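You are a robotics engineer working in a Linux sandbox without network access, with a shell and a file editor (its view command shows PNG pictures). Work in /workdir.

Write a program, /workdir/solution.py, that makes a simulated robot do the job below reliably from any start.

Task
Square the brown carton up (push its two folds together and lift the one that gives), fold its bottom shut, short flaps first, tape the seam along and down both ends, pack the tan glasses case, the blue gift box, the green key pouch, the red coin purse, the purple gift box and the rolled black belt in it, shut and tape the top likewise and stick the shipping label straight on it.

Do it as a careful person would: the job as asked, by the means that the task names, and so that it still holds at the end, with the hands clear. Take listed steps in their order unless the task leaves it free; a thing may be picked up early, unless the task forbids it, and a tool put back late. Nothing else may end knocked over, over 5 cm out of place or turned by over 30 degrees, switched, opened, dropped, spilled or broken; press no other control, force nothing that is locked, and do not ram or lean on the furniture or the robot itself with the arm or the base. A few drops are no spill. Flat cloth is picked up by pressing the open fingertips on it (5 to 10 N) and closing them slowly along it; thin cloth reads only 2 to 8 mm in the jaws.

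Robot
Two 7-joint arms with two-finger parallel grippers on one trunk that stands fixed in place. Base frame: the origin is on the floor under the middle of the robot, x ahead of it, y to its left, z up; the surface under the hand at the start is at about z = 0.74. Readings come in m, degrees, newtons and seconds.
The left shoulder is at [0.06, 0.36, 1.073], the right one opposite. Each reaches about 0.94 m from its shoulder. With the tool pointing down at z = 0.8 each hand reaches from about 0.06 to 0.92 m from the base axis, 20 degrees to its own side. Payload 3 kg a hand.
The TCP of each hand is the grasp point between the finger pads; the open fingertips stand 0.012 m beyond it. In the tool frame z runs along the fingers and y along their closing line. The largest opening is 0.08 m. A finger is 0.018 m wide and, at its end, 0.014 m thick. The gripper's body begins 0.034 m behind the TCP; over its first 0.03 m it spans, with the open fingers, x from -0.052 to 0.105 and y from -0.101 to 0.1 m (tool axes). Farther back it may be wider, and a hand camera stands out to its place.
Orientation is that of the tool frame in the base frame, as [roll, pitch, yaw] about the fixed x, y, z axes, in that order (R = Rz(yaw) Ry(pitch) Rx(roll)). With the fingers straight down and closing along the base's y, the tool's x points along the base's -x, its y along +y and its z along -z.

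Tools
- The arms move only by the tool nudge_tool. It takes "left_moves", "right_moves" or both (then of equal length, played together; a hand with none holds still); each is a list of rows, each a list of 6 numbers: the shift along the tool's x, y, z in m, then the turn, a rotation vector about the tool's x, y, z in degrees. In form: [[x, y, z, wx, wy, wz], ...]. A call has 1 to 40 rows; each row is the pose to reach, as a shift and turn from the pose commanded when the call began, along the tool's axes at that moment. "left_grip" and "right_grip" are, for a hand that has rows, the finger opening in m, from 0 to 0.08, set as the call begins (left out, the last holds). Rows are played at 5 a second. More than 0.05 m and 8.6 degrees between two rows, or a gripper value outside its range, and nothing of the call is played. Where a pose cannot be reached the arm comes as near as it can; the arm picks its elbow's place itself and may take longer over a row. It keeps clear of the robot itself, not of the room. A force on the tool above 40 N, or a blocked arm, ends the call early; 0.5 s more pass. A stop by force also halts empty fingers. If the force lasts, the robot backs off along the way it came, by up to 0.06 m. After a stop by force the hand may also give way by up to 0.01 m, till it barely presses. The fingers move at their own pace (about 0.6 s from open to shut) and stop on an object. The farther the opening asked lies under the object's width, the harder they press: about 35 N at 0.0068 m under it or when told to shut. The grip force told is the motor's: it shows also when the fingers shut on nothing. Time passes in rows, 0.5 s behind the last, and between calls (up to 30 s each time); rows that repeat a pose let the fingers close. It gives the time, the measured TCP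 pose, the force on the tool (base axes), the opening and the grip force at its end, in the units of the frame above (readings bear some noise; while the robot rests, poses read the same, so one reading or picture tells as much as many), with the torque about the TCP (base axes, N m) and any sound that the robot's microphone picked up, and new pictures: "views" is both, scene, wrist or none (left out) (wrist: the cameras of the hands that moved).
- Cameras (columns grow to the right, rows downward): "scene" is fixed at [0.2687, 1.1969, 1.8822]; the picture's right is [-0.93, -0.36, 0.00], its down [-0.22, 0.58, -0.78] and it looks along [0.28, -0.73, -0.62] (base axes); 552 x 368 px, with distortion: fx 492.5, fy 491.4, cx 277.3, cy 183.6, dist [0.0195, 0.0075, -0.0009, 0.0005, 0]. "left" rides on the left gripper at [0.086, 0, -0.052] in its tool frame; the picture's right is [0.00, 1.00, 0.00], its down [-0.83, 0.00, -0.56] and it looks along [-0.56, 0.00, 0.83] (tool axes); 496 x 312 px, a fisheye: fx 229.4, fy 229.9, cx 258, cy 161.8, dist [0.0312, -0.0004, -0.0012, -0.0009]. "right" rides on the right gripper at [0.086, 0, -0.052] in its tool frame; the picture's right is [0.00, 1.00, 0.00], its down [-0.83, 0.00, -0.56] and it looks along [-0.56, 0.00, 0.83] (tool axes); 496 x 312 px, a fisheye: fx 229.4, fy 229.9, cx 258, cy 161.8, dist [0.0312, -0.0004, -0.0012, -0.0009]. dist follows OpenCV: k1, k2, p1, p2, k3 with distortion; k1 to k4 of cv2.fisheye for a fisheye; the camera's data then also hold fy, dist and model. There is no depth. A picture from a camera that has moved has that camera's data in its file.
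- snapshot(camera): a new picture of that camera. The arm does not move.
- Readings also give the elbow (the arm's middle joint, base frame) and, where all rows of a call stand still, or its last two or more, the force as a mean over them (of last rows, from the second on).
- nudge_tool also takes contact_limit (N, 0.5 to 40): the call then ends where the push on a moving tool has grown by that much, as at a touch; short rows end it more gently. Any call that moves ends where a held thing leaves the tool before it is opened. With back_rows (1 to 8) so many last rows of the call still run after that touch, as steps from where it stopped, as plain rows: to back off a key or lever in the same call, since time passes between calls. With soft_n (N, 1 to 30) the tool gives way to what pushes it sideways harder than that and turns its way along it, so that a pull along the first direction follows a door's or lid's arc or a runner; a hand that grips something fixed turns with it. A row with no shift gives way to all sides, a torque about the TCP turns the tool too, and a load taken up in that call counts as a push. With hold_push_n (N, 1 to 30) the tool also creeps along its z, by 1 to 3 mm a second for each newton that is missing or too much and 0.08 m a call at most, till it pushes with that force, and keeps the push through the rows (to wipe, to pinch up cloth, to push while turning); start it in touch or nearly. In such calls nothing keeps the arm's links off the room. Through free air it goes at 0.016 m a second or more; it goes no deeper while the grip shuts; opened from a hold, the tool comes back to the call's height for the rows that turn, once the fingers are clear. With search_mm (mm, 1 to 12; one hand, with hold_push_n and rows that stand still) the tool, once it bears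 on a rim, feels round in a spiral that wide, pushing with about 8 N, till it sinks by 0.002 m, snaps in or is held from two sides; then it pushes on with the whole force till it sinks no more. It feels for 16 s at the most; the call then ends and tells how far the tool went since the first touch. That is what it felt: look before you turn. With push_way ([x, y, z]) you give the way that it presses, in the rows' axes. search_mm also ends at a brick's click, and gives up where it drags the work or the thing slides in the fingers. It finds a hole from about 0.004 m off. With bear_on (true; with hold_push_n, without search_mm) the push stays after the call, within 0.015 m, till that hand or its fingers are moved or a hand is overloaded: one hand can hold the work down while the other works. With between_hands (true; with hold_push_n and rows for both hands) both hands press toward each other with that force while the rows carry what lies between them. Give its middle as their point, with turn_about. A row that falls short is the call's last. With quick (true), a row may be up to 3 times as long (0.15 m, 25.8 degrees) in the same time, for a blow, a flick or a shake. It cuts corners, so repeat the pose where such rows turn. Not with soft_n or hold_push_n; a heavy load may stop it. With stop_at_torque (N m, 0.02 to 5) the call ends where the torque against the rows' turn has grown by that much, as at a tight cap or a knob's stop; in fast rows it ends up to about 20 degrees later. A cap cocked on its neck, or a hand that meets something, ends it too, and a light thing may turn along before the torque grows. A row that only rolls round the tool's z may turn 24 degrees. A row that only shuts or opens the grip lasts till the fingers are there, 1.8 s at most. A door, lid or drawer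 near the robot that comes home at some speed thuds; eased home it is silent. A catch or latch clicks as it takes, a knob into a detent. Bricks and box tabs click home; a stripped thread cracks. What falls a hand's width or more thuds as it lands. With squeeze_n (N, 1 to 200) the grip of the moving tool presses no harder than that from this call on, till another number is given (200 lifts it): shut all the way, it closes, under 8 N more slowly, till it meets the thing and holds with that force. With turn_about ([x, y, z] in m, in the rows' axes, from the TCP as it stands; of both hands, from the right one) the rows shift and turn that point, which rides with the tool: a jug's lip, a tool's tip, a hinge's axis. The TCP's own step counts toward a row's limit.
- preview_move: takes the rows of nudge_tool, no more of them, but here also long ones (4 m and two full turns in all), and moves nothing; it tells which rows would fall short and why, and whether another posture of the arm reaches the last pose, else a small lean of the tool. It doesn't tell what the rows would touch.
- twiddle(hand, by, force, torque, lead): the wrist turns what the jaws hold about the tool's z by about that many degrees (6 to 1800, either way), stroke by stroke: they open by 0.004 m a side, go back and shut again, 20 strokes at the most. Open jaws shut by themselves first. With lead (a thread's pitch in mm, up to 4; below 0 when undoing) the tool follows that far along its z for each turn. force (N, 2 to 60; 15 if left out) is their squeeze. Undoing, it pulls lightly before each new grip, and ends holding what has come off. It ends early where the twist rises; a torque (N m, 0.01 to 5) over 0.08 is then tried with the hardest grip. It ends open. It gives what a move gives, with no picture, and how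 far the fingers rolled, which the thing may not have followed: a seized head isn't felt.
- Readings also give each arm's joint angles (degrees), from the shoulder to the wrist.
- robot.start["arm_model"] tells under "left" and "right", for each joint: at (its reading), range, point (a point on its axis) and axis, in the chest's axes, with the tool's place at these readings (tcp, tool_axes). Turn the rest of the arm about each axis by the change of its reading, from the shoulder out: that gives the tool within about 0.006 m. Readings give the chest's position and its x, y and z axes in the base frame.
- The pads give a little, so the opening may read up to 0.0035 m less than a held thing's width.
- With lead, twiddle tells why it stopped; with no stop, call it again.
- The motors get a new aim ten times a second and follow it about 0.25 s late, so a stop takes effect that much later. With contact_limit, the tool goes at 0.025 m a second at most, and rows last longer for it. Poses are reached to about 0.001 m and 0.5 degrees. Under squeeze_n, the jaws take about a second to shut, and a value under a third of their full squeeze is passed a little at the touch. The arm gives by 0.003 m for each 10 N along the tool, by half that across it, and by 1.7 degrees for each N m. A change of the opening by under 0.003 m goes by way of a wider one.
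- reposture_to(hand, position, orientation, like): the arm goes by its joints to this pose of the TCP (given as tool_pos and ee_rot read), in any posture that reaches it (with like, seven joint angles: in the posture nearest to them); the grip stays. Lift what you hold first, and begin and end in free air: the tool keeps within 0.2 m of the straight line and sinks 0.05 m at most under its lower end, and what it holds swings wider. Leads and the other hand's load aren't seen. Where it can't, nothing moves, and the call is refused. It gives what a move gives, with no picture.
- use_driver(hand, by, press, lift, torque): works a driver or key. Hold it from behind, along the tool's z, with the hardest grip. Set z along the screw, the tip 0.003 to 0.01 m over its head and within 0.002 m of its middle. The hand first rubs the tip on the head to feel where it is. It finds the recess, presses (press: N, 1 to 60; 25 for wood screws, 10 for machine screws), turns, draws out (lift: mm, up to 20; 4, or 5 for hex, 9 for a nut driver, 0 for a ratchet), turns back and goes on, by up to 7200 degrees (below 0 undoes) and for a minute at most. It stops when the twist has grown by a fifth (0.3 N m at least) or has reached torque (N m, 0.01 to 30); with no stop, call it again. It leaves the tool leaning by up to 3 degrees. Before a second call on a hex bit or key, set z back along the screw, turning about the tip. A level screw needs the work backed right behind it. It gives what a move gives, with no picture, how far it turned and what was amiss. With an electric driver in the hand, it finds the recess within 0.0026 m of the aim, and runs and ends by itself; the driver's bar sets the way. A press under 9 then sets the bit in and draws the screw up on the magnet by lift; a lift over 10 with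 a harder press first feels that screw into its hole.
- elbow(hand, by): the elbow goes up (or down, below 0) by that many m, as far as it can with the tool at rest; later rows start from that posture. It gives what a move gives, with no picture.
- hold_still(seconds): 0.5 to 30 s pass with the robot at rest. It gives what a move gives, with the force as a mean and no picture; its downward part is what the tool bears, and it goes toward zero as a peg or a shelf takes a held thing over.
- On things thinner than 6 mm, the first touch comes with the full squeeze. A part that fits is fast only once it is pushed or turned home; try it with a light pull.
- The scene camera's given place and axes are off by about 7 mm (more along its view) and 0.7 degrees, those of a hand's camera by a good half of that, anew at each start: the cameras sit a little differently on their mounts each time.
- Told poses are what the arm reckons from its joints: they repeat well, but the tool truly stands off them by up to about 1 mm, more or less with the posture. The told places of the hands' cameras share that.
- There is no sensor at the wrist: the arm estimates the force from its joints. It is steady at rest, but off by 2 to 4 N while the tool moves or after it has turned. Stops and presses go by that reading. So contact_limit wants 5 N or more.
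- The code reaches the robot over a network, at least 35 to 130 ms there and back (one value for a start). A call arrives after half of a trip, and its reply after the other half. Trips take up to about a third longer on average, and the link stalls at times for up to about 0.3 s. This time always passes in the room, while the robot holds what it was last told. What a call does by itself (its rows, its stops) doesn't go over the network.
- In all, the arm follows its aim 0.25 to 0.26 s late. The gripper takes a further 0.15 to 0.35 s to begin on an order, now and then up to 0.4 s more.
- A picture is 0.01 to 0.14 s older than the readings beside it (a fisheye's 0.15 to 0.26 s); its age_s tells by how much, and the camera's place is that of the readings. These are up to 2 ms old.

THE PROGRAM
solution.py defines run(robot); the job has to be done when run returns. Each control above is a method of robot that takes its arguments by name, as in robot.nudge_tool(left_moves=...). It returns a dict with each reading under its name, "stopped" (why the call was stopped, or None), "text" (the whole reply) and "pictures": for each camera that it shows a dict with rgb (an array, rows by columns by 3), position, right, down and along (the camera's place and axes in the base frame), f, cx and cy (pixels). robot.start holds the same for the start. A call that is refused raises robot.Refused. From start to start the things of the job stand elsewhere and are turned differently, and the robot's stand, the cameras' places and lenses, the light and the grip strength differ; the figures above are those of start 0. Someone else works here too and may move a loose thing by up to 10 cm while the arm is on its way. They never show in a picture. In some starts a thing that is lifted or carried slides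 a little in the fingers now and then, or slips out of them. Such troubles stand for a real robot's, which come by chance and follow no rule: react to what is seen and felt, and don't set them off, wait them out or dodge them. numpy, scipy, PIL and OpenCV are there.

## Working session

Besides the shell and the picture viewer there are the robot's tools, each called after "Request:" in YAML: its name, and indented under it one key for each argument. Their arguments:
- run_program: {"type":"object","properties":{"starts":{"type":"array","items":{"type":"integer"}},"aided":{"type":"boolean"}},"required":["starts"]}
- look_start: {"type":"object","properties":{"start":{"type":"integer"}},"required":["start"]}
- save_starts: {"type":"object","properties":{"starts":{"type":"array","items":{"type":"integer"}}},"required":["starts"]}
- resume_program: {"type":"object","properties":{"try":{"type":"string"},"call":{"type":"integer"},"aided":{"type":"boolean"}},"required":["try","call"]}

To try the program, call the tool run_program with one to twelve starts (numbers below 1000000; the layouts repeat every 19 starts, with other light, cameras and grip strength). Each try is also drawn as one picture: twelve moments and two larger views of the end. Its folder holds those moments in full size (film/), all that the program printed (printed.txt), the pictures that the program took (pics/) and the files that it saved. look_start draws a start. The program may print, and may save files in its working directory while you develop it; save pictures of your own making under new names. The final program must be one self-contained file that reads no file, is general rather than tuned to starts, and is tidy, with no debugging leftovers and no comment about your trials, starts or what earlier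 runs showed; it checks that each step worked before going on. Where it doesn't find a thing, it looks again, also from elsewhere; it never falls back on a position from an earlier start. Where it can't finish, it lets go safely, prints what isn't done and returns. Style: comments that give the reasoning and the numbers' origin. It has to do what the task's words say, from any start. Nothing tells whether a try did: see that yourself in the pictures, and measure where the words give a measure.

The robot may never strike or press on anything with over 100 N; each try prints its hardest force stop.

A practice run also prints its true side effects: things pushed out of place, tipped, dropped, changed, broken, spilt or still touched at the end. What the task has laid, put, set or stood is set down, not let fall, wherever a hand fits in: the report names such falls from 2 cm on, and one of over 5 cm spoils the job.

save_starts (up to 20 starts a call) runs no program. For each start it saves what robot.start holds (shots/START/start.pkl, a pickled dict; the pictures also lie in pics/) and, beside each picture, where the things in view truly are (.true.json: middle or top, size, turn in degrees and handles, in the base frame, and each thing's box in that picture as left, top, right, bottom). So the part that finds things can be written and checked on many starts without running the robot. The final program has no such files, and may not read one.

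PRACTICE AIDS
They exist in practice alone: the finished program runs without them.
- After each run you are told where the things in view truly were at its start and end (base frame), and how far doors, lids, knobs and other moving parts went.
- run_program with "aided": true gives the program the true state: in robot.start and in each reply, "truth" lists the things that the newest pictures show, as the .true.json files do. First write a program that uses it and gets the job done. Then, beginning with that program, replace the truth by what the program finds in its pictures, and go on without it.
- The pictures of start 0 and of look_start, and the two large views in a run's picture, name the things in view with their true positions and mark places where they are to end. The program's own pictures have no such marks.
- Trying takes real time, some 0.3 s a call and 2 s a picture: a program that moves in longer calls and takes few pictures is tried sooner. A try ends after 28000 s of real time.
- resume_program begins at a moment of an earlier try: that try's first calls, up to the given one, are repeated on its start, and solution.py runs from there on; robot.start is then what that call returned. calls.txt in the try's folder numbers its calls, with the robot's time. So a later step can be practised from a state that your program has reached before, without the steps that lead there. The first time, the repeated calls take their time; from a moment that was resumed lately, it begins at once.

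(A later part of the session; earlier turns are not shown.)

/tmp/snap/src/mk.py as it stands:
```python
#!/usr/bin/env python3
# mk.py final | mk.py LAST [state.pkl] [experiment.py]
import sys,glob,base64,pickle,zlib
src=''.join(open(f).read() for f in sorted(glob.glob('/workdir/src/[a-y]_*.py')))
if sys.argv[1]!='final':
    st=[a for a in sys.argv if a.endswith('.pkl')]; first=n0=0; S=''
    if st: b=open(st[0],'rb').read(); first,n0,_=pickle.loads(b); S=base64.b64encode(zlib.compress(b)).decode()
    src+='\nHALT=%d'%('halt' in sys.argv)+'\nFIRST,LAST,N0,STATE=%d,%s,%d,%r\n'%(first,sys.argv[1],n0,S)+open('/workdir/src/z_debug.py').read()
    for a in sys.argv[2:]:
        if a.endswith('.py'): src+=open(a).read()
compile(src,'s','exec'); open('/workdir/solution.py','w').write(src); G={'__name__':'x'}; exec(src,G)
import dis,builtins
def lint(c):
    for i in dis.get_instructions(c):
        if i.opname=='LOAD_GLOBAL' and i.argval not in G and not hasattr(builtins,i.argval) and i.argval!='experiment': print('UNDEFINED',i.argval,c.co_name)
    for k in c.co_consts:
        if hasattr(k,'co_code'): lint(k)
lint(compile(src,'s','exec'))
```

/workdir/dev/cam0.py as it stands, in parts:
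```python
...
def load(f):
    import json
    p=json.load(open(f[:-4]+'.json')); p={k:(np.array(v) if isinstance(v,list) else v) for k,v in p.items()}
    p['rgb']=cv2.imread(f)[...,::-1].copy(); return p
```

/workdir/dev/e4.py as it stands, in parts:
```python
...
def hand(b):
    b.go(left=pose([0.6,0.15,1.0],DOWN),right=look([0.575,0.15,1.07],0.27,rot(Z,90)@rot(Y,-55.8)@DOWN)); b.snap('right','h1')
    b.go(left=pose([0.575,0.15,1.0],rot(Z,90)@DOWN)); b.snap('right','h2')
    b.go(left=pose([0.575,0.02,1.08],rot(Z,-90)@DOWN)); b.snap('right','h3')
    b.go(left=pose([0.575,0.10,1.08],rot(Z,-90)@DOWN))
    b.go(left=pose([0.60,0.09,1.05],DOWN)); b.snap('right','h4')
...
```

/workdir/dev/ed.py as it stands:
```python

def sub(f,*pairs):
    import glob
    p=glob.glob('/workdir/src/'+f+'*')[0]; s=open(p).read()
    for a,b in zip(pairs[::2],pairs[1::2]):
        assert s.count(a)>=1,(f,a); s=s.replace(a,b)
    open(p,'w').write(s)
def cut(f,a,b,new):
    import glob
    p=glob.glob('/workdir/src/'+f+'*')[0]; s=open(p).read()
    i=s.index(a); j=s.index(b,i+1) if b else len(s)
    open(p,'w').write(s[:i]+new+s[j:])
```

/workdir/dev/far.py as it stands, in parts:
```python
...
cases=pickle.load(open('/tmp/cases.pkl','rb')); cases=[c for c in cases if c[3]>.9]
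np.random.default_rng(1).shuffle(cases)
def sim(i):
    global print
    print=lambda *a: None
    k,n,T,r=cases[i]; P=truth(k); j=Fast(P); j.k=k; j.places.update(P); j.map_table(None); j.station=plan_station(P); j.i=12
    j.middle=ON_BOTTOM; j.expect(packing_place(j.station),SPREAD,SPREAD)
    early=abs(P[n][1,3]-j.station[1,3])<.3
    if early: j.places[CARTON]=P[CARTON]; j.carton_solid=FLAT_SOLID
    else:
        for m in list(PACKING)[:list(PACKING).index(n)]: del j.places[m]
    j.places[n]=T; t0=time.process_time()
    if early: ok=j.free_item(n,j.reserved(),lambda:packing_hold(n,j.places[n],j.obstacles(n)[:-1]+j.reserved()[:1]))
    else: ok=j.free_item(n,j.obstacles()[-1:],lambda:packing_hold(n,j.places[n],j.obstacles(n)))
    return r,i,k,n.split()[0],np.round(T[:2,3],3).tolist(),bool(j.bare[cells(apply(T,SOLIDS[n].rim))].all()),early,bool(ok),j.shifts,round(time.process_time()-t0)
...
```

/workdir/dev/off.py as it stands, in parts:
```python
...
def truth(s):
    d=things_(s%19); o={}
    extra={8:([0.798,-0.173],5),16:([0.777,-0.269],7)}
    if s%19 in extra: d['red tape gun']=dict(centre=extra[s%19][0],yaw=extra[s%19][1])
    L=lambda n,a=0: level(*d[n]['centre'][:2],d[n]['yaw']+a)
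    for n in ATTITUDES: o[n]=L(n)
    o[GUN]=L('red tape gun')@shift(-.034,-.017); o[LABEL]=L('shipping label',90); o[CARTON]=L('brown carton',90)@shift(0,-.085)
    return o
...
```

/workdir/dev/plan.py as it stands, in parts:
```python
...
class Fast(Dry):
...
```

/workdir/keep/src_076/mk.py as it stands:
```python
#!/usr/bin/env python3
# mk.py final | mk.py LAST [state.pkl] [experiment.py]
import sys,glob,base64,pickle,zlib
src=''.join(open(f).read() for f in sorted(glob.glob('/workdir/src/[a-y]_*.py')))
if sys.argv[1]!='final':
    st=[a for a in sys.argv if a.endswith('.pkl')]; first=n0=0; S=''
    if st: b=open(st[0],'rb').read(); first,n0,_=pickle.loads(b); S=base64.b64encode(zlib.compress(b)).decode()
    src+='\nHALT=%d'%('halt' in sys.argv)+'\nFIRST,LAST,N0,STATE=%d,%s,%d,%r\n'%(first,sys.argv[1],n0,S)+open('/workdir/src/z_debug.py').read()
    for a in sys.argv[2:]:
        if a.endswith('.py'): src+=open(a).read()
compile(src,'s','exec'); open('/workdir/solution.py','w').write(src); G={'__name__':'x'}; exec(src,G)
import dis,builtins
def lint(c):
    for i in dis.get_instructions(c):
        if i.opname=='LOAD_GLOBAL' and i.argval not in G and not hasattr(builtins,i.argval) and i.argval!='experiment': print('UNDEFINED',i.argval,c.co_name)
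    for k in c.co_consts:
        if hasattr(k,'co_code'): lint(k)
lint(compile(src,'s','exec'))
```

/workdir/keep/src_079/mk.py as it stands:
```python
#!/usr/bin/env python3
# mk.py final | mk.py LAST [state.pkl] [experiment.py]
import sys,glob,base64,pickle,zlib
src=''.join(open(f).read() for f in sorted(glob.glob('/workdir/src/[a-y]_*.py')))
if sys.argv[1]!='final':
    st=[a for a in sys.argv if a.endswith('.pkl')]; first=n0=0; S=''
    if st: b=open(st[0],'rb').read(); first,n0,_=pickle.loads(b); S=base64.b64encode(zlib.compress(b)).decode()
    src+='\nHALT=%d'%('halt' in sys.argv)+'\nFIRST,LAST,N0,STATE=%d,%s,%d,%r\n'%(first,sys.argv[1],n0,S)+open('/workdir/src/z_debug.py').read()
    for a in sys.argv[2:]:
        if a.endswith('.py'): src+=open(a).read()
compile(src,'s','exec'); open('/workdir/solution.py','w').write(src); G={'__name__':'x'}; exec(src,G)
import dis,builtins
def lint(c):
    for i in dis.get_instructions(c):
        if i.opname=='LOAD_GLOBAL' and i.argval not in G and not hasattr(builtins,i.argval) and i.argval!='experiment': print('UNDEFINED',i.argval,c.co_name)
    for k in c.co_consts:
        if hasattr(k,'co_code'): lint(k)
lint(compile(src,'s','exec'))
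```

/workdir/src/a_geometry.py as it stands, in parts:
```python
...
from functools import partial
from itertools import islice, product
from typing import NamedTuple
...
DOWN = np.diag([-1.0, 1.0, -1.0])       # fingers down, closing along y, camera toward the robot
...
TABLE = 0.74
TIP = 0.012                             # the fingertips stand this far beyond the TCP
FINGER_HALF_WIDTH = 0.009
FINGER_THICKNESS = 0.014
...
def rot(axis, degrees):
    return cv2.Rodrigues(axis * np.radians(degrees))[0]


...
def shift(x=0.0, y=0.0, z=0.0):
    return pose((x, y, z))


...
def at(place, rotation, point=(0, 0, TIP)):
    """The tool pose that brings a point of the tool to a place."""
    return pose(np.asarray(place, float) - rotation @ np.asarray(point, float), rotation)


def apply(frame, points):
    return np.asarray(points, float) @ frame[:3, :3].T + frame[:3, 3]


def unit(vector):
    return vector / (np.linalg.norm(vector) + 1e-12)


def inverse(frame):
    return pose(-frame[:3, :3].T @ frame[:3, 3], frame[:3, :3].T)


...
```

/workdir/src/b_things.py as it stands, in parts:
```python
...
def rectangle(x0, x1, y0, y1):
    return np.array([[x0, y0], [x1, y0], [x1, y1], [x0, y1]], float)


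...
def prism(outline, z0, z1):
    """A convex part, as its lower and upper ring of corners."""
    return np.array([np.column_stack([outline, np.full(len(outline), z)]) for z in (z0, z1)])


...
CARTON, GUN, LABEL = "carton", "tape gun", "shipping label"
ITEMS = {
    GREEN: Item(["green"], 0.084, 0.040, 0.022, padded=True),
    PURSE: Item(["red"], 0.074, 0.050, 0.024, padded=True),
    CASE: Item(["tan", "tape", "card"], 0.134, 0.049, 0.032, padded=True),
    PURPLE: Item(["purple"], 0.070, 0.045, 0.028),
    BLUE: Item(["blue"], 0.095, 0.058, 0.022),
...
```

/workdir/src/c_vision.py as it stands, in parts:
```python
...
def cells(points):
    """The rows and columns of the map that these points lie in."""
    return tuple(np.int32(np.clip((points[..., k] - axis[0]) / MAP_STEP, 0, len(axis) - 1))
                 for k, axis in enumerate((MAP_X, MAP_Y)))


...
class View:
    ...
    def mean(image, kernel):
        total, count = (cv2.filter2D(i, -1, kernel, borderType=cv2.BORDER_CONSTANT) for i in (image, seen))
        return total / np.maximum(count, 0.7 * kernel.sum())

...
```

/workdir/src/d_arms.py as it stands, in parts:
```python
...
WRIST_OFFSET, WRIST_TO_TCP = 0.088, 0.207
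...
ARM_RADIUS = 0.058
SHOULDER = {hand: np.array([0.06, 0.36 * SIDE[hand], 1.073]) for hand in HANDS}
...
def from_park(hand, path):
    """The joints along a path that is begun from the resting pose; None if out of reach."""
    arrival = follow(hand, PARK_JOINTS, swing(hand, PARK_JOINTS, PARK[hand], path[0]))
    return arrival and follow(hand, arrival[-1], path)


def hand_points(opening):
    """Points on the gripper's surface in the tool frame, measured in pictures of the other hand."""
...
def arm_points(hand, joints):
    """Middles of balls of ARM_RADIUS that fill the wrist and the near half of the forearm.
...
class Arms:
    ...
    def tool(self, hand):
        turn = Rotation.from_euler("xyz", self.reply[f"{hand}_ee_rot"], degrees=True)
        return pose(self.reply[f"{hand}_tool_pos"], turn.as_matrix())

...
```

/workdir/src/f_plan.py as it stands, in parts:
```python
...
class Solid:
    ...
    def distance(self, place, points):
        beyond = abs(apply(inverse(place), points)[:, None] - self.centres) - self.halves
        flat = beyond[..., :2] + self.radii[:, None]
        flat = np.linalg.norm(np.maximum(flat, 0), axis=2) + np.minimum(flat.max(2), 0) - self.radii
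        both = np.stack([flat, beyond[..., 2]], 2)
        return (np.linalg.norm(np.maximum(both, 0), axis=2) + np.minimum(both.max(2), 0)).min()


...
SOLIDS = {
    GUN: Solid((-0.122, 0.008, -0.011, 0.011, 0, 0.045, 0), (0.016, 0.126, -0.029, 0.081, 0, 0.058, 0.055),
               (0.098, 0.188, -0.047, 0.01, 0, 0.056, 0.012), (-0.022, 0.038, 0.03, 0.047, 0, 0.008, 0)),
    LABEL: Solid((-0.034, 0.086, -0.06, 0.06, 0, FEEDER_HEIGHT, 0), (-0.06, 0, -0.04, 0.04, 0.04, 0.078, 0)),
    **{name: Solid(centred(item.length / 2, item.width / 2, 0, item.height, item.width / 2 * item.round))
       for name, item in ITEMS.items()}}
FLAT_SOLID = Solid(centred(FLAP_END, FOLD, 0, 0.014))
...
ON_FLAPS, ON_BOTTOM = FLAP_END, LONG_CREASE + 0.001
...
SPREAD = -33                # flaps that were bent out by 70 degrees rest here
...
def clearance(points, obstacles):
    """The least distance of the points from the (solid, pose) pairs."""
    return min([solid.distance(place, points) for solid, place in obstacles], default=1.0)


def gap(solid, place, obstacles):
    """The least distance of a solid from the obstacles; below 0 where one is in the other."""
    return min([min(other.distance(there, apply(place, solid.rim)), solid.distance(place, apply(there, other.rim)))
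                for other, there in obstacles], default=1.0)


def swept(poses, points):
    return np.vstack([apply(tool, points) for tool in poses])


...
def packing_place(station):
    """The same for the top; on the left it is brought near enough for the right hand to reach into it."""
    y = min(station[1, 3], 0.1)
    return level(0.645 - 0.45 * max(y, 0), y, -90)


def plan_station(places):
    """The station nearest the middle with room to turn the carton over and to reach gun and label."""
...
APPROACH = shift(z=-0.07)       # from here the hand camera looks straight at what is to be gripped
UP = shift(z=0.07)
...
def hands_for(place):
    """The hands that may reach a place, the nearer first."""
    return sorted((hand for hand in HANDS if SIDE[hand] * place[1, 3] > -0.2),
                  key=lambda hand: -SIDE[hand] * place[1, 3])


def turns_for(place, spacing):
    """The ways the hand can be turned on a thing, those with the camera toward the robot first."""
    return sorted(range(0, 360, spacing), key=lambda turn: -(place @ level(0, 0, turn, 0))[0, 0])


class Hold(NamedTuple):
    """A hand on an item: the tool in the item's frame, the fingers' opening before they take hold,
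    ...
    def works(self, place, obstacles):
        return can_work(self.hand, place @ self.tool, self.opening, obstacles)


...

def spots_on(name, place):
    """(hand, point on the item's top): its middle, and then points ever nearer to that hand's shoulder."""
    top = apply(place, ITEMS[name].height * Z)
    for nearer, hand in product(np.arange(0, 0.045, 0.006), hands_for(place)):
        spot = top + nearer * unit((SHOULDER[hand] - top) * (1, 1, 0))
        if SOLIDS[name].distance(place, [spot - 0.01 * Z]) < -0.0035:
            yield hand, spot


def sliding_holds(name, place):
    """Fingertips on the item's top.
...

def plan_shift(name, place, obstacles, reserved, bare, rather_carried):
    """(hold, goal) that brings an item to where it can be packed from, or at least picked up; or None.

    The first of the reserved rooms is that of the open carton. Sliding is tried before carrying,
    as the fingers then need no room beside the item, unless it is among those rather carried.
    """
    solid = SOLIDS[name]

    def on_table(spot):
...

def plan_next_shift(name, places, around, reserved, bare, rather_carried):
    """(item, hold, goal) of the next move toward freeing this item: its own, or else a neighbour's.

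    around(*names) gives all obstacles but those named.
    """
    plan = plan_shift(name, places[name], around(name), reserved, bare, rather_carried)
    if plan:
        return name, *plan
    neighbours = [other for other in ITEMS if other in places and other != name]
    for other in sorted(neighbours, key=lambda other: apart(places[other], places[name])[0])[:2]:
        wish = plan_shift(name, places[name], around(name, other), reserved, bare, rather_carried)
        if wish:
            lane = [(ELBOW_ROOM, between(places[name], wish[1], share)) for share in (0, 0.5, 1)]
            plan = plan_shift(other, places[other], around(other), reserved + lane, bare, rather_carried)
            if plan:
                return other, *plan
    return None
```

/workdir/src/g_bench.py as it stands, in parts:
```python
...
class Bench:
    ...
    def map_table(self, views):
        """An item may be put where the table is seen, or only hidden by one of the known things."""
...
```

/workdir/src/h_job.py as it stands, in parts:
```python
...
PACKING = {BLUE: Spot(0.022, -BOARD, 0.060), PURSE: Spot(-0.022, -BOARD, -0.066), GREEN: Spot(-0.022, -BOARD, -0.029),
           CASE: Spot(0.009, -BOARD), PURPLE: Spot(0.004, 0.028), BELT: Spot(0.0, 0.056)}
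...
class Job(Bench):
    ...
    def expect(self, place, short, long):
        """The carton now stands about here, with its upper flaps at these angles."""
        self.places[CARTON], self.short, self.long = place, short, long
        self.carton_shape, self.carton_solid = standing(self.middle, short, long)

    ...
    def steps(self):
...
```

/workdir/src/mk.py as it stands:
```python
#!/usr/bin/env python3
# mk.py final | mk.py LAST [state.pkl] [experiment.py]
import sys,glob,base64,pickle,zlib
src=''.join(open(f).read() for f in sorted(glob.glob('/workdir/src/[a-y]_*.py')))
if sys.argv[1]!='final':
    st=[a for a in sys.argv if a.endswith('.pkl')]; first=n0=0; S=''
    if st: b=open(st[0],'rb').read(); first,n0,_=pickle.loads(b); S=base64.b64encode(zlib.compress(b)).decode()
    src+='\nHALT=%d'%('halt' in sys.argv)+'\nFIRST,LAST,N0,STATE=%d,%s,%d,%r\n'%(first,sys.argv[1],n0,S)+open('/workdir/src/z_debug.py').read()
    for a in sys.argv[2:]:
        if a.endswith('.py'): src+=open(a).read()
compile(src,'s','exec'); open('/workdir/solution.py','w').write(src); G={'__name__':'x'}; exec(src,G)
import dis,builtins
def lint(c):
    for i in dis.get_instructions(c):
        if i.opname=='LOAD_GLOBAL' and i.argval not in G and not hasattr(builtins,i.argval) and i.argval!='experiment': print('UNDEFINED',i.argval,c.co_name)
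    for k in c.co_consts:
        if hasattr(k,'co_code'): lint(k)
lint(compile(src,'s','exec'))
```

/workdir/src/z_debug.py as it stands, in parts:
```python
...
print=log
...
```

Request:
run_program:
  starts: [0,1,4,7,8,17]
  aided: true

```text
start 0: the program ran to its end; ended at 46 s after 10 calls; force stops 0; side effects: none; picture: runs/080_start0/film.png
truly, at the start (base frame, m): brown carton middle [0.708, -0.007, 0.742], turned -105.0 degrees; tan glasses case middle [0.753, 0.232, 0.756], turned 85.0 degrees; brown carton inside top [0.665, 0.004, 0.828], turned -105.0 degrees; blue gift box middle [0.856, -0.623, 0.751], turned 150.0 degrees; green key pouch middle [0.818, -0.505, 0.751], turned -62.0 degrees; red coin purse middle [0.904, -0.104, 0.752], turned -137.0 degrees; purple gift box middle [0.62, -0.58, 0.754], turned 58.0 degrees; rolled black belt middle [0.667, 0.213, 0.755], turned -47.0 degrees; shipping label middle [0.876, 0.267, 0.815], turned -102.0 degrees; brown carton right bottom flap middle [0.568, -0.182, 0.745], turned to -0.0 degrees (shut 90.0, open 0.0); brown carton back wall middle [0.664, -0.171, 0.752], turned to 178.0 degrees (shut 90.0, open 0.0); red tape gun middle [0.784, -0.36, 0.769], turned -8.0 degrees; brown carton back bottom flap middle [0.573, -0.147, 0.752], turned to 0.0 degrees (shut 90.0, open 0.0); brown carton back top flap middle [0.755, -0.195, 0.752], turned to 0.0 degrees (shut 90.0, open 0.0); brown carton left bottom flap middle [0.63, 0.05, 0.749], turned to 0.0 degrees (shut 90.0, open 0.0); brown carton front bottom flap middle [0.617, 0.017, 0.742], turned to 0.0 degrees (shut 90.0, open 0.0)
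truly, at the end (base frame, m): brown carton middle [0.708, -0.007, 0.742], turned -105.0 degrees; tan glasses case middle [0.753, 0.232, 0.756], turned 85.0 degrees; brown carton inside top [0.665, 0.004, 0.828], turned -105.0 degrees; blue gift box middle [0.856, -0.623, 0.751], turned 150.0 degrees; green key pouch middle [0.818, -0.505, 0.751], turned -62.0 degrees; red coin purse middle [0.904, -0.104, 0.752], turned -137.0 degrees; purple gift box middle [0.62, -0.58, 0.754], turned 58.0 degrees; rolled black belt middle [0.667, 0.213, 0.755], turned -47.0 degrees; shipping label middle [0.876, 0.267, 0.815], turned -102.0 degrees; brown carton right bottom flap middle [0.568, -0.182, 0.745], turned to -0.0 degrees (shut 90.0, open 0.0); red tape gun middle [0.784, -0.36, 0.769], turned -8.0 degrees; brown carton back bottom flap middle [0.573, -0.147, 0.752], turned to 0.0 degrees (shut 90.0, open 0.0); brown carton back wall middle [0.664, -0.171, 0.752], turned to 178.0 degrees (shut 90.0, open 0.0); brown carton back top flap middle [0.755, -0.195, 0.752], turned to 0.0 degrees (shut 90.0, open 0.0)
truly, parts that move: brown carton right bottom flap turns from 90 (shut) to 0 (open) degrees: -0 at the start, -0 to -0 on the way, -0 at the end; brown carton back wall turns from 90 (shut) to 0 (open) degrees: 178 at the start, 178 to 178 on the way, 178 at the end; brown carton back bottom flap turns from 90 (shut) to 0 (open) degrees: 0 at the start, 0 to 0 on the way, 0 at the end; brown carton back top flap turns from 90 (shut) to 0 (open) degrees: 0 at the start, 0 to 0 on the way, 0 at the end; brown carton left bottom flap turns from 90 (shut) to 0 (open) degrees: 0 at the start, 0 to 0 on the way, 0 at the end; brown carton front bottom flap turns from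 90 (shut) to 0 (open) degrees: 0 at the start, 0 to 0 on the way, 0 at the end; brown carton left wall turns from 90 (shut) to 0 (open) degrees: 2 at the start, 2 to 2 on the way, 2 at the end; brown carton left top flap turns from 90 (shut) to 0 (open) degrees: 0 at the start, 0 to 0 on the way, 0 at the end

start 1: the program ran to its end; ended at 41 s after 10 calls; force stops 0; side effects: none; picture: runs/080_start1/film.png
truly, at the start (base frame, m): tan glasses case middle [0.614, 0.364, 0.756], turned -32.0 degrees; brown carton inside top [0.686, 0.086, 0.828], turned -88.0 degrees; blue gift box middle [0.786, -0.384, 0.751], turned 0.0 degrees; green key pouch middle [0.627, -0.434, 0.751], turned 93.0 degrees; red coin purse middle [0.825, 0.293, 0.752], turned -173.0 degrees; purple gift box middle [0.922, -0.465, 0.754], turned -127.0 degrees; rolled black belt middle [0.628, 0.246, 0.755], turned -6.0 degrees; shipping label middle [0.79, 0.422, 0.815], turned -105.0 degrees; brown carton left bottom flap middle [0.64, 0.12, 0.749], turned to 0.0 degrees (shut 90.0, open 0.0); brown carton front bottom flap middle [0.637, 0.084, 0.742], turned to 0.0 degrees (shut 90.0, open 0.0); brown carton left wall middle [0.73, 0.123, 0.749], turned to 2.0 degrees (shut 90.0, open 0.0); brown carton back bottom flap middle [0.643, -0.085, 0.752], turned to 0.0 degrees (shut 90.0, open 0.0); red tape gun middle [0.731, -0.266, 0.769], turned -4.0 degrees; brown carton back wall middle [0.737, -0.082, 0.752], turned to 178.0 degrees (shut 90.0, open 0.0); brown carton left top flap middle [0.819, 0.126, 0.749], turned to 0.0 degrees (shut 90.0, open 0.0); label feeder middle [0.816, 0.415, 0.777], turned -105.0 degrees
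truly, at the end (base frame, m): brown carton middle [0.731, 0.088, 0.742], turned -88.0 degrees; tan glasses case middle [0.614, 0.364, 0.756], turned -32.0 degrees; brown carton inside top [0.686, 0.086, 0.828], turned -88.0 degrees; blue gift box middle [0.786, -0.384, 0.751], turned 0.0 degrees; green key pouch middle [0.627, -0.434, 0.751], turned 93.0 degrees; red coin purse middle [0.825, 0.293, 0.752], turned -173.0 degrees; purple gift box middle [0.922, -0.465, 0.754], turned -127.0 degrees; rolled black belt middle [0.628, 0.246, 0.755], turned -6.0 degrees; shipping label middle [0.79, 0.422, 0.815], turned -105.0 degrees; red tape gun middle [0.731, -0.266, 0.769], turned -4.0 degrees; label feeder middle [0.816, 0.415, 0.777], turned -105.0 degrees; brown carton left bottom flap middle [0.64, 0.12, 0.749], turned to 0.0 degrees (shut 90.0, open 0.0); brown carton back bottom flap middle [0.643, -0.085, 0.752], turned to 0.0 degrees (shut 90.0, open 0.0)
truly, parts that move: brown carton left bottom flap turns from 90 (shut) to 0 (open) degrees: 0 at the start, 0 to 0 on the way, 0 at the end; brown carton front bottom flap turns from 90 (shut) to 0 (open) degrees: 0 at the start, 0 to 0 on the way, 0 at the end; brown carton left wall turns from 90 (shut) to 0 (open) degrees: 2 at the start, 2 to 2 on the way, 2 at the end; brown carton back bottom flap turns from 90 (shut) to 0 (open) degrees: 0 at the start, 0 to 0 on the way, 0 at the end; brown carton back wall turns from 90 (shut) to 0 (open) degrees: 178 at the start, 178 to 178 on the way, 178 at the end; brown carton left top flap turns from 90 (shut) to 0 (open) degrees: 0 at the start, 0 to 0 on the way, 0 at the end; brown carton back top flap turns from 90 (shut) to 0 (open) degrees: 0 at the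 start, 0 to 0 on the way, 0 at the end; brown carton front top flap turns from 90 (shut) to 0 (open) degrees: 0 at the start, 0 to 0 on the way, 0 at the end

start 4: the program ran to its end; ended at 48 s after 11 calls; force stops 0; side effects: none; picture: runs/080_start4/film.png
truly, at the start (base frame, m): brown carton middle [0.652, 0.251, 0.742], turned -68.0 degrees; tan glasses case middle [0.719, 0.694, 0.756], turned -99.0 degrees; brown carton inside top [0.61, 0.234, 0.828], turned -68.0 degrees; blue gift box middle [0.772, -0.292, 0.751], turned 25.0 degrees; green key pouch middle [0.603, -0.247, 0.751], turned -114.0 degrees; red coin purse middle [0.626, 0.457, 0.752], turned 143.0 degrees; purple gift box middle [0.926, -0.238, 0.754], turned 44.0 degrees; rolled black belt middle [0.87, 0.68, 0.755], turned 101.0 degrees; shipping label middle [0.839, 0.538, 0.815], turned -97.0 degrees; brown carton back bottom flap middle [0.629, 0.058, 0.752], turned to 0.0 degrees (shut 90.0, open 0.0); brown carton right bottom flap middle [0.646, 0.027, 0.745], turned to -0.0 degrees (shut 90.0, open 0.0); brown carton left bottom flap middle [0.555, 0.249, 0.749], turned to 0.0 degrees (shut 90.0, open 0.0); brown carton left wall middle [0.638, 0.283, 0.749], turned to 2.0 degrees (shut 90.0, open 0.0); brown carton front bottom flap middle [0.565, 0.215, 0.742], turned to 0.0 degrees (shut 90.0, open 0.0); brown carton back wall middle [0.716, 0.093, 0.752], turned to 178.0 degrees (shut 90.0, open 0.0); red tape gun middle [0.755, -0.088, 0.769], turned -8.0 degrees
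truly, at the end (base frame, m): brown carton middle [0.652, 0.251, 0.742], turned -68.0 degrees; tan glasses case middle [0.719, 0.694, 0.756], turned -99.0 degrees; brown carton inside top [0.61, 0.234, 0.828], turned -68.0 degrees; blue gift box middle [0.772, -0.292, 0.751], turned 25.0 degrees; green key pouch middle [0.603, -0.247, 0.751], turned -114.0 degrees; red coin purse middle [0.626, 0.457, 0.752], turned 143.0 degrees; purple gift box middle [0.926, -0.238, 0.754], turned 44.0 degrees; rolled black belt middle [0.87, 0.68, 0.755], turned 101.0 degrees; shipping label middle [0.839, 0.538, 0.815], turned -97.0 degrees; brown carton left wall middle [0.638, 0.283, 0.749], turned to 2.0 degrees (shut 90.0, open 0.0); brown carton left bottom flap middle [0.555, 0.249, 0.749], turned to 0.0 degrees (shut 90.0, open 0.0); brown carton left top flap middle [0.721, 0.317, 0.749], turned to 0.0 degrees (shut 90.0, open 0.0); brown carton front bottom flap middle [0.565, 0.215, 0.742], turned to 0.0 degrees (shut 90.0, open 0.0); brown carton front top flap middle [0.738, 0.286, 0.742], turned to 0.0 degrees (shut 90.0, open 0.0)
truly, parts that move: brown carton back bottom flap turns from 90 (shut) to 0 (open) degrees: 0 at the start, 0 to 0 on the way, 0 at the end; brown carton right bottom flap turns from 90 (shut) to 0 (open) degrees: -0 at the start, -0 to -0 on the way, -0 at the end; brown carton left bottom flap turns from 90 (shut) to 0 (open) degrees: 0 at the start, 0 to 0 on the way, 0 at the end; brown carton left wall turns from 90 (shut) to 0 (open) degrees: 2 at the start, 2 to 2 on the way, 2 at the end; brown carton front bottom flap turns from 90 (shut) to 0 (open) degrees: 0 at the start, 0 to 0 on the way, 0 at the end; brown carton back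 wall turns from 90 (shut) to 0 (open) degrees: 178 at the start, 178 to 178 on the way, 178 at the end; brown carton left top flap turns from 90 (shut) to 0 (open) degrees: 0 at the start, 0 to 0 on the way, 0 at the end; brown carton front top flap turns from 90 (shut) to 0 (open) degrees: 0 at the start, 0 to 0 on the way, 0 at the end

start 7: the program ran to its end; ended at 48 s after 11 calls; force stops 0; side effects: none; picture: runs/080_start7/film.png
truly, at the start (base frame, m): brown carton middle [0.648, 0.231, 0.742], turned -72.0 degrees; tan glasses case middle [0.84, 0.696, 0.756], turned -89.0 degrees; brown carton inside top [0.605, 0.217, 0.828], turned -72.0 degrees; blue gift box middle [0.772, -0.286, 0.751], turned -13.0 degrees; green key pouch middle [0.649, -0.262, 0.751], turned -54.0 degrees; red coin purse middle [0.608, 0.428, 0.752], turned -59.0 degrees; purple gift box middle [0.935, -0.232, 0.754], turned -110.0 degrees; rolled black belt middle [0.664, 0.572, 0.755], turned -11.0 degrees; shipping label middle [0.873, 0.543, 0.815], turned -118.0 degrees; brown carton back bottom flap middle [0.61, 0.04, 0.752], turned to 0.0 degrees (shut 90.0, open 0.0); brown carton back wall middle [0.699, 0.069, 0.752], turned to 178.0 degrees (shut 90.0, open 0.0); red tape gun middle [0.768, -0.097, 0.769], turned 2.0 degrees; brown carton front bottom flap middle [0.558, 0.202, 0.742], turned to 0.0 degrees (shut 90.0, open 0.0); brown carton back top flap middle [0.789, 0.097, 0.752], turned to 0.0 degrees (shut 90.0, open 0.0); brown carton left bottom flap middle [0.552, 0.237, 0.749], turned to 0.0 degrees (shut 90.0, open 0.0); brown carton left wall middle [0.637, 0.264, 0.749], turned to 2.0 degrees (shut 90.0, open 0.0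)
truly, at the end (base frame, m): brown carton middle [0.648, 0.231, 0.742], turned -72.0 degrees; tan glasses case middle [0.84, 0.696, 0.756], turned -89.0 degrees; brown carton inside top [0.605, 0.217, 0.828], turned -72.0 degrees; blue gift box middle [0.772, -0.286, 0.751], turned -13.0 degrees; green key pouch middle [0.649, -0.262, 0.751], turned -54.0 degrees; red coin purse middle [0.608, 0.428, 0.752], turned -59.0 degrees; purple gift box middle [0.935, -0.232, 0.754], turned -110.0 degrees; rolled black belt middle [0.664, 0.572, 0.755], turned -11.0 degrees; shipping label middle [0.873, 0.543, 0.815], turned -118.0 degrees; brown carton left wall middle [0.637, 0.264, 0.749], turned to 2.0 degrees (shut 90.0, open 0.0); brown carton left bottom flap middle [0.552, 0.237, 0.749], turned to 0.0 degrees (shut 90.0, open 0.0); brown carton left top flap middle [0.723, 0.291, 0.749], turned to 0.0 degrees (shut 90.0, open 0.0); brown carton front bottom flap middle [0.558, 0.202, 0.742], turned to 0.0 degrees (shut 90.0, open 0.0); brown carton front top flap middle [0.737, 0.259, 0.742], turned to 0.0 degrees (shut 90.0, open 0.0)
truly, parts that move: brown carton back bottom flap turns from 90 (shut) to 0 (open) degrees: 0 at the start, 0 to 0 on the way, 0 at the end; brown carton back wall turns from 90 (shut) to 0 (open) degrees: 178 at the start, 178 to 178 on the way, 178 at the end; brown carton front bottom flap turns from 90 (shut) to 0 (open) degrees: 0 at the start, 0 to 0 on the way, 0 at the end; brown carton back top flap turns from 90 (shut) to 0 (open) degrees: 0 at the start, 0 to 0 on the way, 0 at the end; brown carton left bottom flap turns from 90 (shut) to 0 (open) degrees: 0 at the start, 0 to 0 on the way, 0 at the end; brown carton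 left wall turns from 90 (shut) to 0 (open) degrees: 2 at the start, 2 to 2 on the way, 2 at the end; brown carton left top flap turns from 90 (shut) to 0 (open) degrees: 0 at the start, 0 to 0 on the way, 0 at the end; brown carton front top flap turns from 90 (shut) to 0 (open) degrees: 0 at the start, 0 to 0 on the way, 0 at the end

start 8: the program ran to its end; ended at 77 s after 14 calls; force stops 0; side effects: none; picture: runs/080_start8/film.png
truly, at the start (base frame, m): tan glasses case middle [0.864, 0.568, 0.756], turned 180.0 degrees; brown carton inside top [0.632, 0.219, 0.828], turned -91.0 degrees; blue gift box middle [0.898, -0.347, 0.751], turned 151.0 degrees; green key pouch middle [0.652, -0.319, 0.751], turned -13.0 degrees; red coin purse middle [0.904, 0.237, 0.752], turned 41.0 degrees; purple gift box middle [0.755, -0.448, 0.754], turned 15.0 degrees; rolled black belt middle [0.666, 0.415, 0.755], turned 123.0 degrees; shipping label middle [0.787, 0.442, 0.815], turned -91.0 degrees; brown carton back bottom flap middle [0.58, 0.05, 0.752], turned to 0.0 degrees (shut 90.0, open 0.0); brown carton left bottom flap middle [0.587, 0.255, 0.749], turned to 0.0 degrees (shut 90.0, open 0.0); brown carton front bottom flap middle [0.582, 0.22, 0.742], turned to 0.0 degrees (shut 90.0, open 0.0); brown carton back wall middle [0.673, 0.049, 0.752], turned to 178.0 degrees (shut 90.0, open 0.0); brown carton left wall middle [0.677, 0.254, 0.749], turned to 2.0 degrees (shut 90.0, open 0.0); brown carton back top flap middle [0.767, 0.047, 0.752], turned to 0.0 degrees (shut 90.0, open 0.0); brown carton left top flap middle [0.767, 0.252, 0.749], turned to 0.0 degrees (shut 90.0, open 0.0); brown carton front top flap middle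 [0.77, 0.217, 0.742], turned to 0.0 degrees (shut 90.0, open 0.0)
truly, at the end (base frame, m): tan glasses case middle [0.864, 0.568, 0.756], turned 180.0 degrees; brown carton inside top [0.632, 0.219, 0.828], turned -91.0 degrees; blue gift box middle [0.898, -0.347, 0.751], turned 151.0 degrees; green key pouch middle [0.652, -0.319, 0.751], turned -13.0 degrees; red coin purse middle [0.904, 0.237, 0.752], turned 41.0 degrees; purple gift box middle [0.755, -0.448, 0.754], turned 15.0 degrees; rolled black belt middle [0.666, 0.415, 0.755], turned 123.0 degrees; shipping label middle [0.787, 0.442, 0.815], turned -91.0 degrees; brown carton left bottom flap middle [0.587, 0.255, 0.749], turned to 0.0 degrees (shut 90.0, open 0.0); brown carton left wall middle [0.677, 0.254, 0.749], turned to 2.0 degrees (shut 90.0, open 0.0); brown carton front bottom flap middle [0.582, 0.22, 0.742], turned to 0.0 degrees (shut 90.0, open 0.0); label feeder middle [0.813, 0.442, 0.777], turned -91.0 degrees; brown carton left top flap middle [0.767, 0.252, 0.749], turned to 0.0 degrees (shut 90.0, open 0.0); brown carton front top flap middle [0.77, 0.217, 0.742], turned to 0.0 degrees (shut 90.0, open 0.0)
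truly, parts that move: brown carton back bottom flap turns from 90 (shut) to 0 (open) degrees: 0 at the start, 0 to 0 on the way, 0 at the end; brown carton left bottom flap turns from 90 (shut) to 0 (open) degrees: 0 at the start, 0 to 0 on the way, 0 at the end; brown carton front bottom flap turns from 90 (shut) to 0 (open) degrees: 0 at the start, 0 to 0 on the way, 0 at the end; brown carton back wall turns from 90 (shut) to 0 (open) degrees: 178 at the start, 178 to 178 on the way, 178 at the end; brown carton left wall turns from 90 (shut) to 0 (open) degrees: 2 at the start, 2 to 2 on the way, 2 at the end; brown carton back top flap turns from 90 (shut) to 0 (open) degrees: 0 at the start, 0 to 0 on the way, 0 at the end; brown carton left top flap turns from 90 (shut) to 0 (open) degrees: 0 at the start, 0 to 0 on the way, 0 at the end; brown carton front top flap turns from 90 (shut) to 0 (open) degrees: 0 at the start, 0 to 0 on the way, 0 at the end

start 17: the program ran to its end; ended at 48 s after 11 calls; force stops 0; side effects: none; picture: runs/080_start17/film.png
truly, at the start (base frame, m): brown carton middle [0.707, 0.202, 0.742], turned -95.0 degrees; tan glasses case middle [0.674, 0.571, 0.756], turned -76.0 degrees; brown carton inside top [0.662, 0.206, 0.828], turned -95.0 degrees; blue gift box middle [0.893, -0.335, 0.751], turned 131.0 degrees; green key pouch middle [0.629, -0.357, 0.751], turned 39.0 degrees; red coin purse middle [0.938, 0.274, 0.752], turned -107.0 degrees; purple gift box middle [0.747, -0.323, 0.754], turned -83.0 degrees; rolled black belt middle [0.69, 0.435, 0.755], turned -145.0 degrees; shipping label middle [0.857, 0.453, 0.815], turned -75.0 degrees; brown carton back bottom flap middle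 [0.599, 0.041, 0.752], turned to 0.0 degrees (shut 90.0, open 0.0); brown carton back wall middle [0.692, 0.033, 0.752], turned to 178.0 degrees (shut 90.0, open 0.0); brown carton left bottom flap middle [0.62, 0.245, 0.749], turned to 0.0 degrees (shut 90.0, open 0.0); brown carton front bottom flap middle [0.613, 0.21, 0.742], turned to 0.0 degrees (shut 90.0, open 0.0); brown carton back top flap middle [0.786, 0.024, 0.752], turned to 0.0 degrees (shut 90.0, open 0.0); red tape gun middle [0.797, -0.169, 0.769], turned -4.0 degrees; brown carton left wall middle [0.71, 0.237, 0.749], turned to 2.0 degrees (shut 90.0, open 0.0)
truly, at the end (base frame, m): brown carton middle [0.707, 0.202, 0.742], turned -95.0 degrees; tan glasses case middle [0.674, 0.571, 0.756], turned -76.0 degrees; brown carton inside top [0.662, 0.206, 0.828], turned -95.0 degrees; blue gift box middle [0.893, -0.335, 0.751], turned 131.0 degrees; green key pouch middle [0.629, -0.357, 0.751], turned 39.0 degrees; red coin purse middle [0.938, 0.274, 0.752], turned -107.0 degrees; purple gift box middle [0.747, -0.323, 0.754], turned -83.0 degrees; rolled black belt middle [0.69, 0.435, 0.755], turned -145.0 degrees; shipping label middle [0.857, 0.453, 0.815], turned -75.0 degrees; brown carton left bottom flap middle [0.62, 0.245, 0.749], turned to 0.0 degrees (shut 90.0, open 0.0); brown carton front bottom flap middle [0.613, 0.21, 0.742], turned to 0.0 degrees (shut 90.0, open 0.0); brown carton left wall middle [0.71, 0.237, 0.749], turned to 2.0 degrees (shut 90.0, open 0.0); brown carton left top flap middle [0.799, 0.229, 0.749], turned to 0.0 degrees (shut 90.0, open 0.0)
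truly, parts that move: brown carton back bottom flap turns from 90 (shut) to 0 (open) degrees: 0 at the start, 0 to 0 on the way, 0 at the end; brown carton back wall turns from 90 (shut) to 0 (open) degrees: 178 at the start, 178 to 178 on the way, 178 at the end; brown carton left bottom flap turns from 90 (shut) to 0 (open) degrees: 0 at the start, 0 to 0 on the way, 0 at the end; brown carton front bottom flap turns from 90 (shut) to 0 (open) degrees: 0 at the start, 0 to 0 on the way, 0 at the end; brown carton back top flap turns from 90 (shut) to 0 (open) degrees: 0 at the start, 0 to 0 on the way, 0 at the end; brown carton left wall turns from 90 (shut) to 0 (open) degrees: 2 at the start, 2 to 2 on the way, 2 at the end; brown carton front top flap turns from 90 (shut) to 0 (open) degrees: 0 at the start, 0 to 0 on the way, 0 at the end; brown carton right bottom flap turns from 90 (shut) to 0 (open) degrees: -0 at the start, -0 to -0 on the way, -0 at the end
```

```bash
cd /workdir && src/mk.py final; for r in runs/080*; do grep -hE '^(NOFAR|OUT|AT|BACK|TROUBLE|EXC)' $r/log.txt | tr '\n' ';'; echo; done
cat > /tmp/t.py <<'E'
exec(open('/workdir/dev/far.py').read().split("def sim(i)")[0])
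from collections import Counter
def why(hand,tool,opening,obs):
    flange = tool[:3, 3] - WRIST_TO_TCP * tool[:3, 2] - SHOULDER[hand]; along = flange @ tool[:3, 2]
    if np.hypot(along, np.sqrt(flange @ flange - along ** 2) - WRIST_OFFSET) > 0.713: return 'far'
    points = swept([tool @ APPROACH, tool @ shift(z=-0.03), tool, shift(z=0.03) @ tool, UP @ tool], hand_points(opening))
    if points[:, 2].min() < TABLE + 0.002: return 'table'
    for n,o in obs.items():
        if clearance(points,[o])<.006: return 'hand-'+n
    p=from_park(hand, [tool @ APPROACH, tool])
    if not p: return 'ik'
    a=arm_points(hand,p[-1])
    for n,o in obs.items():
        if clearance(a,[o])<ARM_RADIUS: return 'arm-'+n
    return 'OK'
for i in (2,4,47,11,6,20,10,8,43):
    k,n,T,r=cases[i]; P=truth(k); j=Fast(P); j.k=k; j.places.update(P); j.map_table(None); j.station=plan_station(P)
    j.middle=ON_BOTTOM; j.expect(packing_place(j.station),SPREAD,SPREAD)
    if abs(P[n][1,3]-j.station[1,3])<.3: j.places[CARTON]=P[CARTON]; j.carton_solid=FLAT_SOLID
    else:
        for m in list(PACKING)[:list(PACKING).index(n)]: del j.places[m]
    obs={m.split()[0]:(SOLIDS.get(m,j.carton_solid),p) for m,p in j.places.items() if m!=n}; obs['leaf']=j.leaflet[0]
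    print(i,k,n,np.round(T[:2,3],3),'%.3f'%r,dict(Counter((h.hand[0]+str(int(h.opening>.05)),why(h.hand,T@h.tool,h.opening,obs)) for h in sliding_holds(n,T))))
E
OMP_NUM_THREADS=1 python3 /tmp/t.py
```

```text
NOFAR red coin purse;NOFAR blue gift box;
NOFAR purple gift box;
NOFAR red coin purse;NOFAR blue gift box;
NOFAR purple gift box;NOFAR rolled black belt;
NOFAR tan glasses case;NOFAR purple gift box;
NOFAR red coin purse;NOFAR tan glasses case;NOFAR blue gift box;
2 7 tan glasses case [0.913 0.679] 0.910 {('l0', 'far'): 10292, ('l0', 'hand-shipping'): 38, ('l0', 'table'): 35, ('l0', 'OK'): 3, ('l1', 'hand-shipping'): 88, ('l1', 'table'): 16}
4 17 red coin purse [0.971 0.285] 0.914 {('l0', 'far'): 10364, ('l0', 'hand-shipping'): 1, ('l0', 'table'): 2, ('l0', 'OK'): 1, ('l1', 'hand-shipping'): 73, ('l1', 'table'): 24, ('l1', 'hand-carton'): 7}
47 10 red coin purse [0.956 0.174] 0.915 {('l0', 'far'): 10368, ('r0', 'far'): 15552, ('l1', 'OK'): 42, ('l1', 'hand-carton'): 6, ('l1', 'table'): 24, ('l1', 'ik'): 5, ('l1', 'hand-shipping'): 27, ('r1', 'far'): 156}
11 0 red coin purse [ 0.941 -0.11 ] 0.916 {('r0', 'far'): 17764, ('l0', 'far'): 10368, ('r0', 'OK'): 82, ('r0', 'table'): 215, ('r0', 'ik'): 17, ('r0', 'hand-carton'): 66, ('r1', 'far'): 6, ('r1', 'ik'): 8, ('r1', 'hand-carton'): 115, ('r1', 'table'): 42, ('r1', 'OK'): 11, ('l1', 'far'): 104}
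6 4 rolled black belt [0.939 0.622] 0.917 {('l0', 'far'): 12912, ('l0', 'hand-shipping'): 25, ('l0', 'table'): 23, ('l1', 'hand-shipping'): 110, ('l1', 'table'): 20}
20 9 red coin purse [0.97  0.188] 0.926 {('l0', 'far'): 15552, ('r0', 'far'): 18144, ('l1', 'far'): 36, ('r1', 'far'): 182, ('l1', 'OK'): 40, ('l1', 'hand-carton'): 13, ('l1', 'table'): 30, ('l1', 'hand-shipping'): 29, ('l1', 'ik'): 8}
10 4 rolled black belt [0.932 0.715] 0.942 {('l0', 'far'): 12960, ('l1', 'far'): 94, ('l1', 'hand-shipping'): 27, ('l1', 'table'): 8, ('l1', 'ik'): 1}
8 0 red coin purse [ 0.944 -0.015] 0.949 {('r0', 'far'): 15552, ('l0', 'far'): 10368, ('r1', 'far'): 136, ('l1', 'far'): 104, ('r1', 'hand-carton'): 14, ('r1', 'table'): 6}
43 0 red coin purse [ 0.951 -0.025] 0.951 {('r0', 'far'): 18144, ('l0', 'far'): 10368, ('r1', 'far'): 140, ('l1', 'far'): 104, ('r1', 'hand-carton'): 30, ('r1', 'table'): 12}
```

```bash
cd /workdir && python3 - <<'E'
exec(open('dev/ed.py').read())
cut('f_','def spots_on','def plan_shift','''def toward_shoulder(hand, point):
    return (SHOULDER[hand] - point) * (1, 1, 0)


def spots_on(name, place):
    """(hand, point on the item's top): its middle, and then points ever nearer to that hand's shoulder."""
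    top = apply(place, ITEMS[name].height * Z)
    for nearer, hand in product(np.arange(0, 0.045, 0.006), hands_for(place)):
        spot = top + nearer * unit(toward_shoulder(hand, top))
        if SOLIDS[name].distance(place, [spot - 0.01 * Z]) < -0.005:
            yield hand, spot


def touching(spot, rotation, y0, y1):
    """The tool pose that sets the lowest part of the fingertips, which span y0 to y1, on a spot."""
    tips = prism(rectangle(-FINGER_HALF_WIDTH, FINGER_HALF_WIDTH, y0, y1), TIP, TIP)[0]
    heights = tips @ rotation[2]
    return at(spot, rotation, tips[heights < heights.min() + 0.001].mean(0))


def sliding_holds(name, place):
    """Shut fingertips on the item's top.

    The hand always leans, for under flat fingertips an item may wedge; leaning, it also reaches farther.
    """
    for (hand, spot), lean, toward, turn in product(spots_on(name, place), (15, 25, 33, 40, 46, 52),
                                                    range(0, 360, 20), turns_for(np.eye(4), 15)):
        rotation = rot(Z, toward) @ rot(Y, lean) @ rot(Z, turn) @ DOWN
        yield Hold(hand, inverse(place) @ touching(spot, rotation, -0.016, 0.016), 0.004)


def stretching_holds(name, place):
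    """The tip of one wide open finger, in line with shoulder and wrist: that reaches another 25 mm."""
    for (hand, spot), side in product(spots_on(name, place), (1, -1)):
        line, inner, outer = unit(spot - SHOULDER[hand]), side * 0.04, side * (0.04 + FINGER_THICKNESS)
        from_wrist = unit(np.array([0, outer + side * WRIST_OFFSET, WRIST_TO_TCP + TIP]))
        camera_up = Rotation.align_vectors([line, unit(Z - line[2] * line)], [from_wrist, X])[0].as_matrix()
        for roll in range(-30, 21, 5):
            yield Hold(hand, inverse(place) @ touching(spot, rot(line, side * roll) @ camera_up, inner, outer), 0.08)


''')
sub('f_','''def plan_next_shift(''','''def plan_raking(name, place, obstacles):
    """(hold, goal) that draws an item from the very end of the arm's reach a little nearer; or None."""
    for hold in chain(sliding_holds(name, place), stretching_holds(name, place)):
        way = toward_shoulder(hold.hand, place[:3, 3])
        if np.linalg.norm(way) > 0.88 and hold.works(place, obstacles):     # up to there, an item can be gripped
            for swerve in (0, -20, 20, -40, 40, -60, 60):
                goal = shift(*0.03 * rot(Z, swerve) @ unit(way)) @ place
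                if gap(SOLIDS[name], goal, obstacles) > 0.005 and hold.works(goal, obstacles):
                    return hold, goal
    return None


def plan_next_shift(''',
'''                return other, *plan
    return None
''','''                return other, *plan
    plan = plan_raking(name, places[name], around(name))
    return plan and (name, *plan)
''')
sub('a_','import islice, product','import chain, islice, product')
E
cat > dev/far.py <<'E'
# whole planner with one item moved far out at its first close look (cases from /tmp/cases.pkl)
exec(open('/workdir/dev/plan.py').read().split("def sim")[0])
import pickle,os
if not os.path.exists('/tmp/cases2.pkl'):
    C=[]; J={}
    for c in pickle.load(open('/tmp/cases.pkl','rb')):
        k,n,T,r=c
        if k not in J: j=J[k]=Fast(truth(k)); j.k=k; j.places.update(j.P); j.map_table(None)
        if r>.9 and J[k].bare[cells(apply(T,SOLIDS[n].rim))].all(): C.append(c)
    np.random.default_rng(1).shuffle(C); pickle.dump(C,open('/tmp/cases2.pkl','wb'))
cases=pickle.load(open('/tmp/cases2.pkl','rb'))
class Far(Fast):
    def locate(s,n,v):
        if n!=s.victim: return 0
        s.victim=None; s.places[n]=s.to; return .05
    def shift_item(s,n,h,g):
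        if not s.victim: s.tr.append(n[:3]+('C' if h.width else 'X' if h.opening>.05 else 'S'))
        return super().shift_item(n,h,g)
def sim(i):
    global print
    print=lambda *a: None
    k,n,T,r=cases[i]; j=Far(truth(k)); j.k=k; j.victim=n; j.to=T; j.tr=[]; o='ok'; t0=time.process_time()
    for j.i,(t,f) in enumerate(j.steps()[:18]):
        try: f()
        except Trouble as e:
            o='FAIL %d'%j.i; pickle.dump(dict(places=j.places,bare=j.bare,leaflet=[(c.__dict__,p) for c,p in j.leaflet],i=j.i,station=j.station),open('/workdir/v/far_%d.pkl'%i,'wb')); break
    return r,i,k,n.split()[0],np.round(T[:2,3],3).tolist(),o,*j.tr,round(time.process_time()-t0)
if __name__=='__main__':
    from multiprocessing import Pool
    print(len(cases))
    for r in Pool(2).imap(sim,sorted(eval(sys.argv[1]),key=lambda i:cases[i][3])): print('%.3f'%r[0],*r[1:],flush=True)
E
src/mk.py final; time OMP_NUM_THREADS=1 timeout 575 python3 dev/far.py "range(40)"
```

```text
187
0.900 15 1 purple [0.951, -0.488] ok purS 38
0.900 38 8 tan [0.923, 0.618] ok tanS 32
0.901 5 12 red [0.959, 0.297] ok redS redC bluS 22
0.901 34 12 purple [0.959, -0.416] ok purS 34
0.901 29 5 purple [0.96, -0.307] ok purS 14
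0.902 27 16 purple [0.957, -0.449] ok purS 11
0.902 18 3 purple [0.937, -0.573] ok purS 29
0.904 1 9 purple [0.964, -0.364] ok purS 25
0.905 17 16 purple [0.956, -0.492] ok purS 13
0.906 10 6 green [0.955, -0.496] ok greS 30
0.906 11 3 purple [0.944, -0.559] ok purS 29
0.908 32 7 purple [0.962, -0.255] ok purS 16
0.908 30 10 purple [0.968, -0.382] ok purX purS 19
0.908 23 4 rolled [0.906, 0.691] ok rolS 22
0.910 16 0 red [0.915, -0.05] ok redS redC tanS rolS greS 46
0.910 7 9 red [0.961, 0.23] ok redS redC tanS purS 28
0.910 9 10 purple [0.964, -0.464] ok purS 12
0.910 8 8 tan [0.929, 0.63] ok tanS 25
0.911 24 0 blue [0.944, -0.579] ok bluS bluS greS 60
0.911 19 4 purple [0.962, -0.228] ok purS rolS 19
0.913 3 0 red [0.927, -0.073] ok redS redC tanS rolS greS 37
0.914 14 9 red [0.967, 0.25] ok redS redC tanS purS 33
0.914 4 4 rolled [0.89, 0.743] ok rolS 20
0.914 20 9 purple [0.974, -0.35] FAIL 16 36
0.916 0 17 red [0.968, 0.241] ok redX redS bluS 24
0.918 2 4 purple [0.971, -0.252] ok purX purS rolS 24
0.918 37 4 rolled [0.908, 0.712] FAIL 17 27
0.923 12 3 purple [0.959, -0.571] ok purX purS 29
0.927 25 9 red [0.983, 0.278] FAIL 13 25
0.927 6 4 rolled [0.931, 0.679] FAIL 17 21
0.929 39 0 red [0.96, -0.128] ok redS redC tanS rolS greS 47
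0.929 21 0 red [0.961, -0.132] ok redX redS redC tanS rolS greS 50
0.931 22 9 red [0.987, 0.27] FAIL 13 25
0.932 36 4 rolled [0.944, 0.656] FAIL 17 22
0.935 33 17 red [0.993, 0.298] FAIL 13 bluS 24
0.938 26 0 red [0.96, -0.096] ok redX redS redC tanS rolS greS 45
0.938 13 9 red [0.979, 0.172] ok redX redS redC redS tanS purS 49
real	9m35.010s
user	0m0.634s
sys	0m0.082s
```

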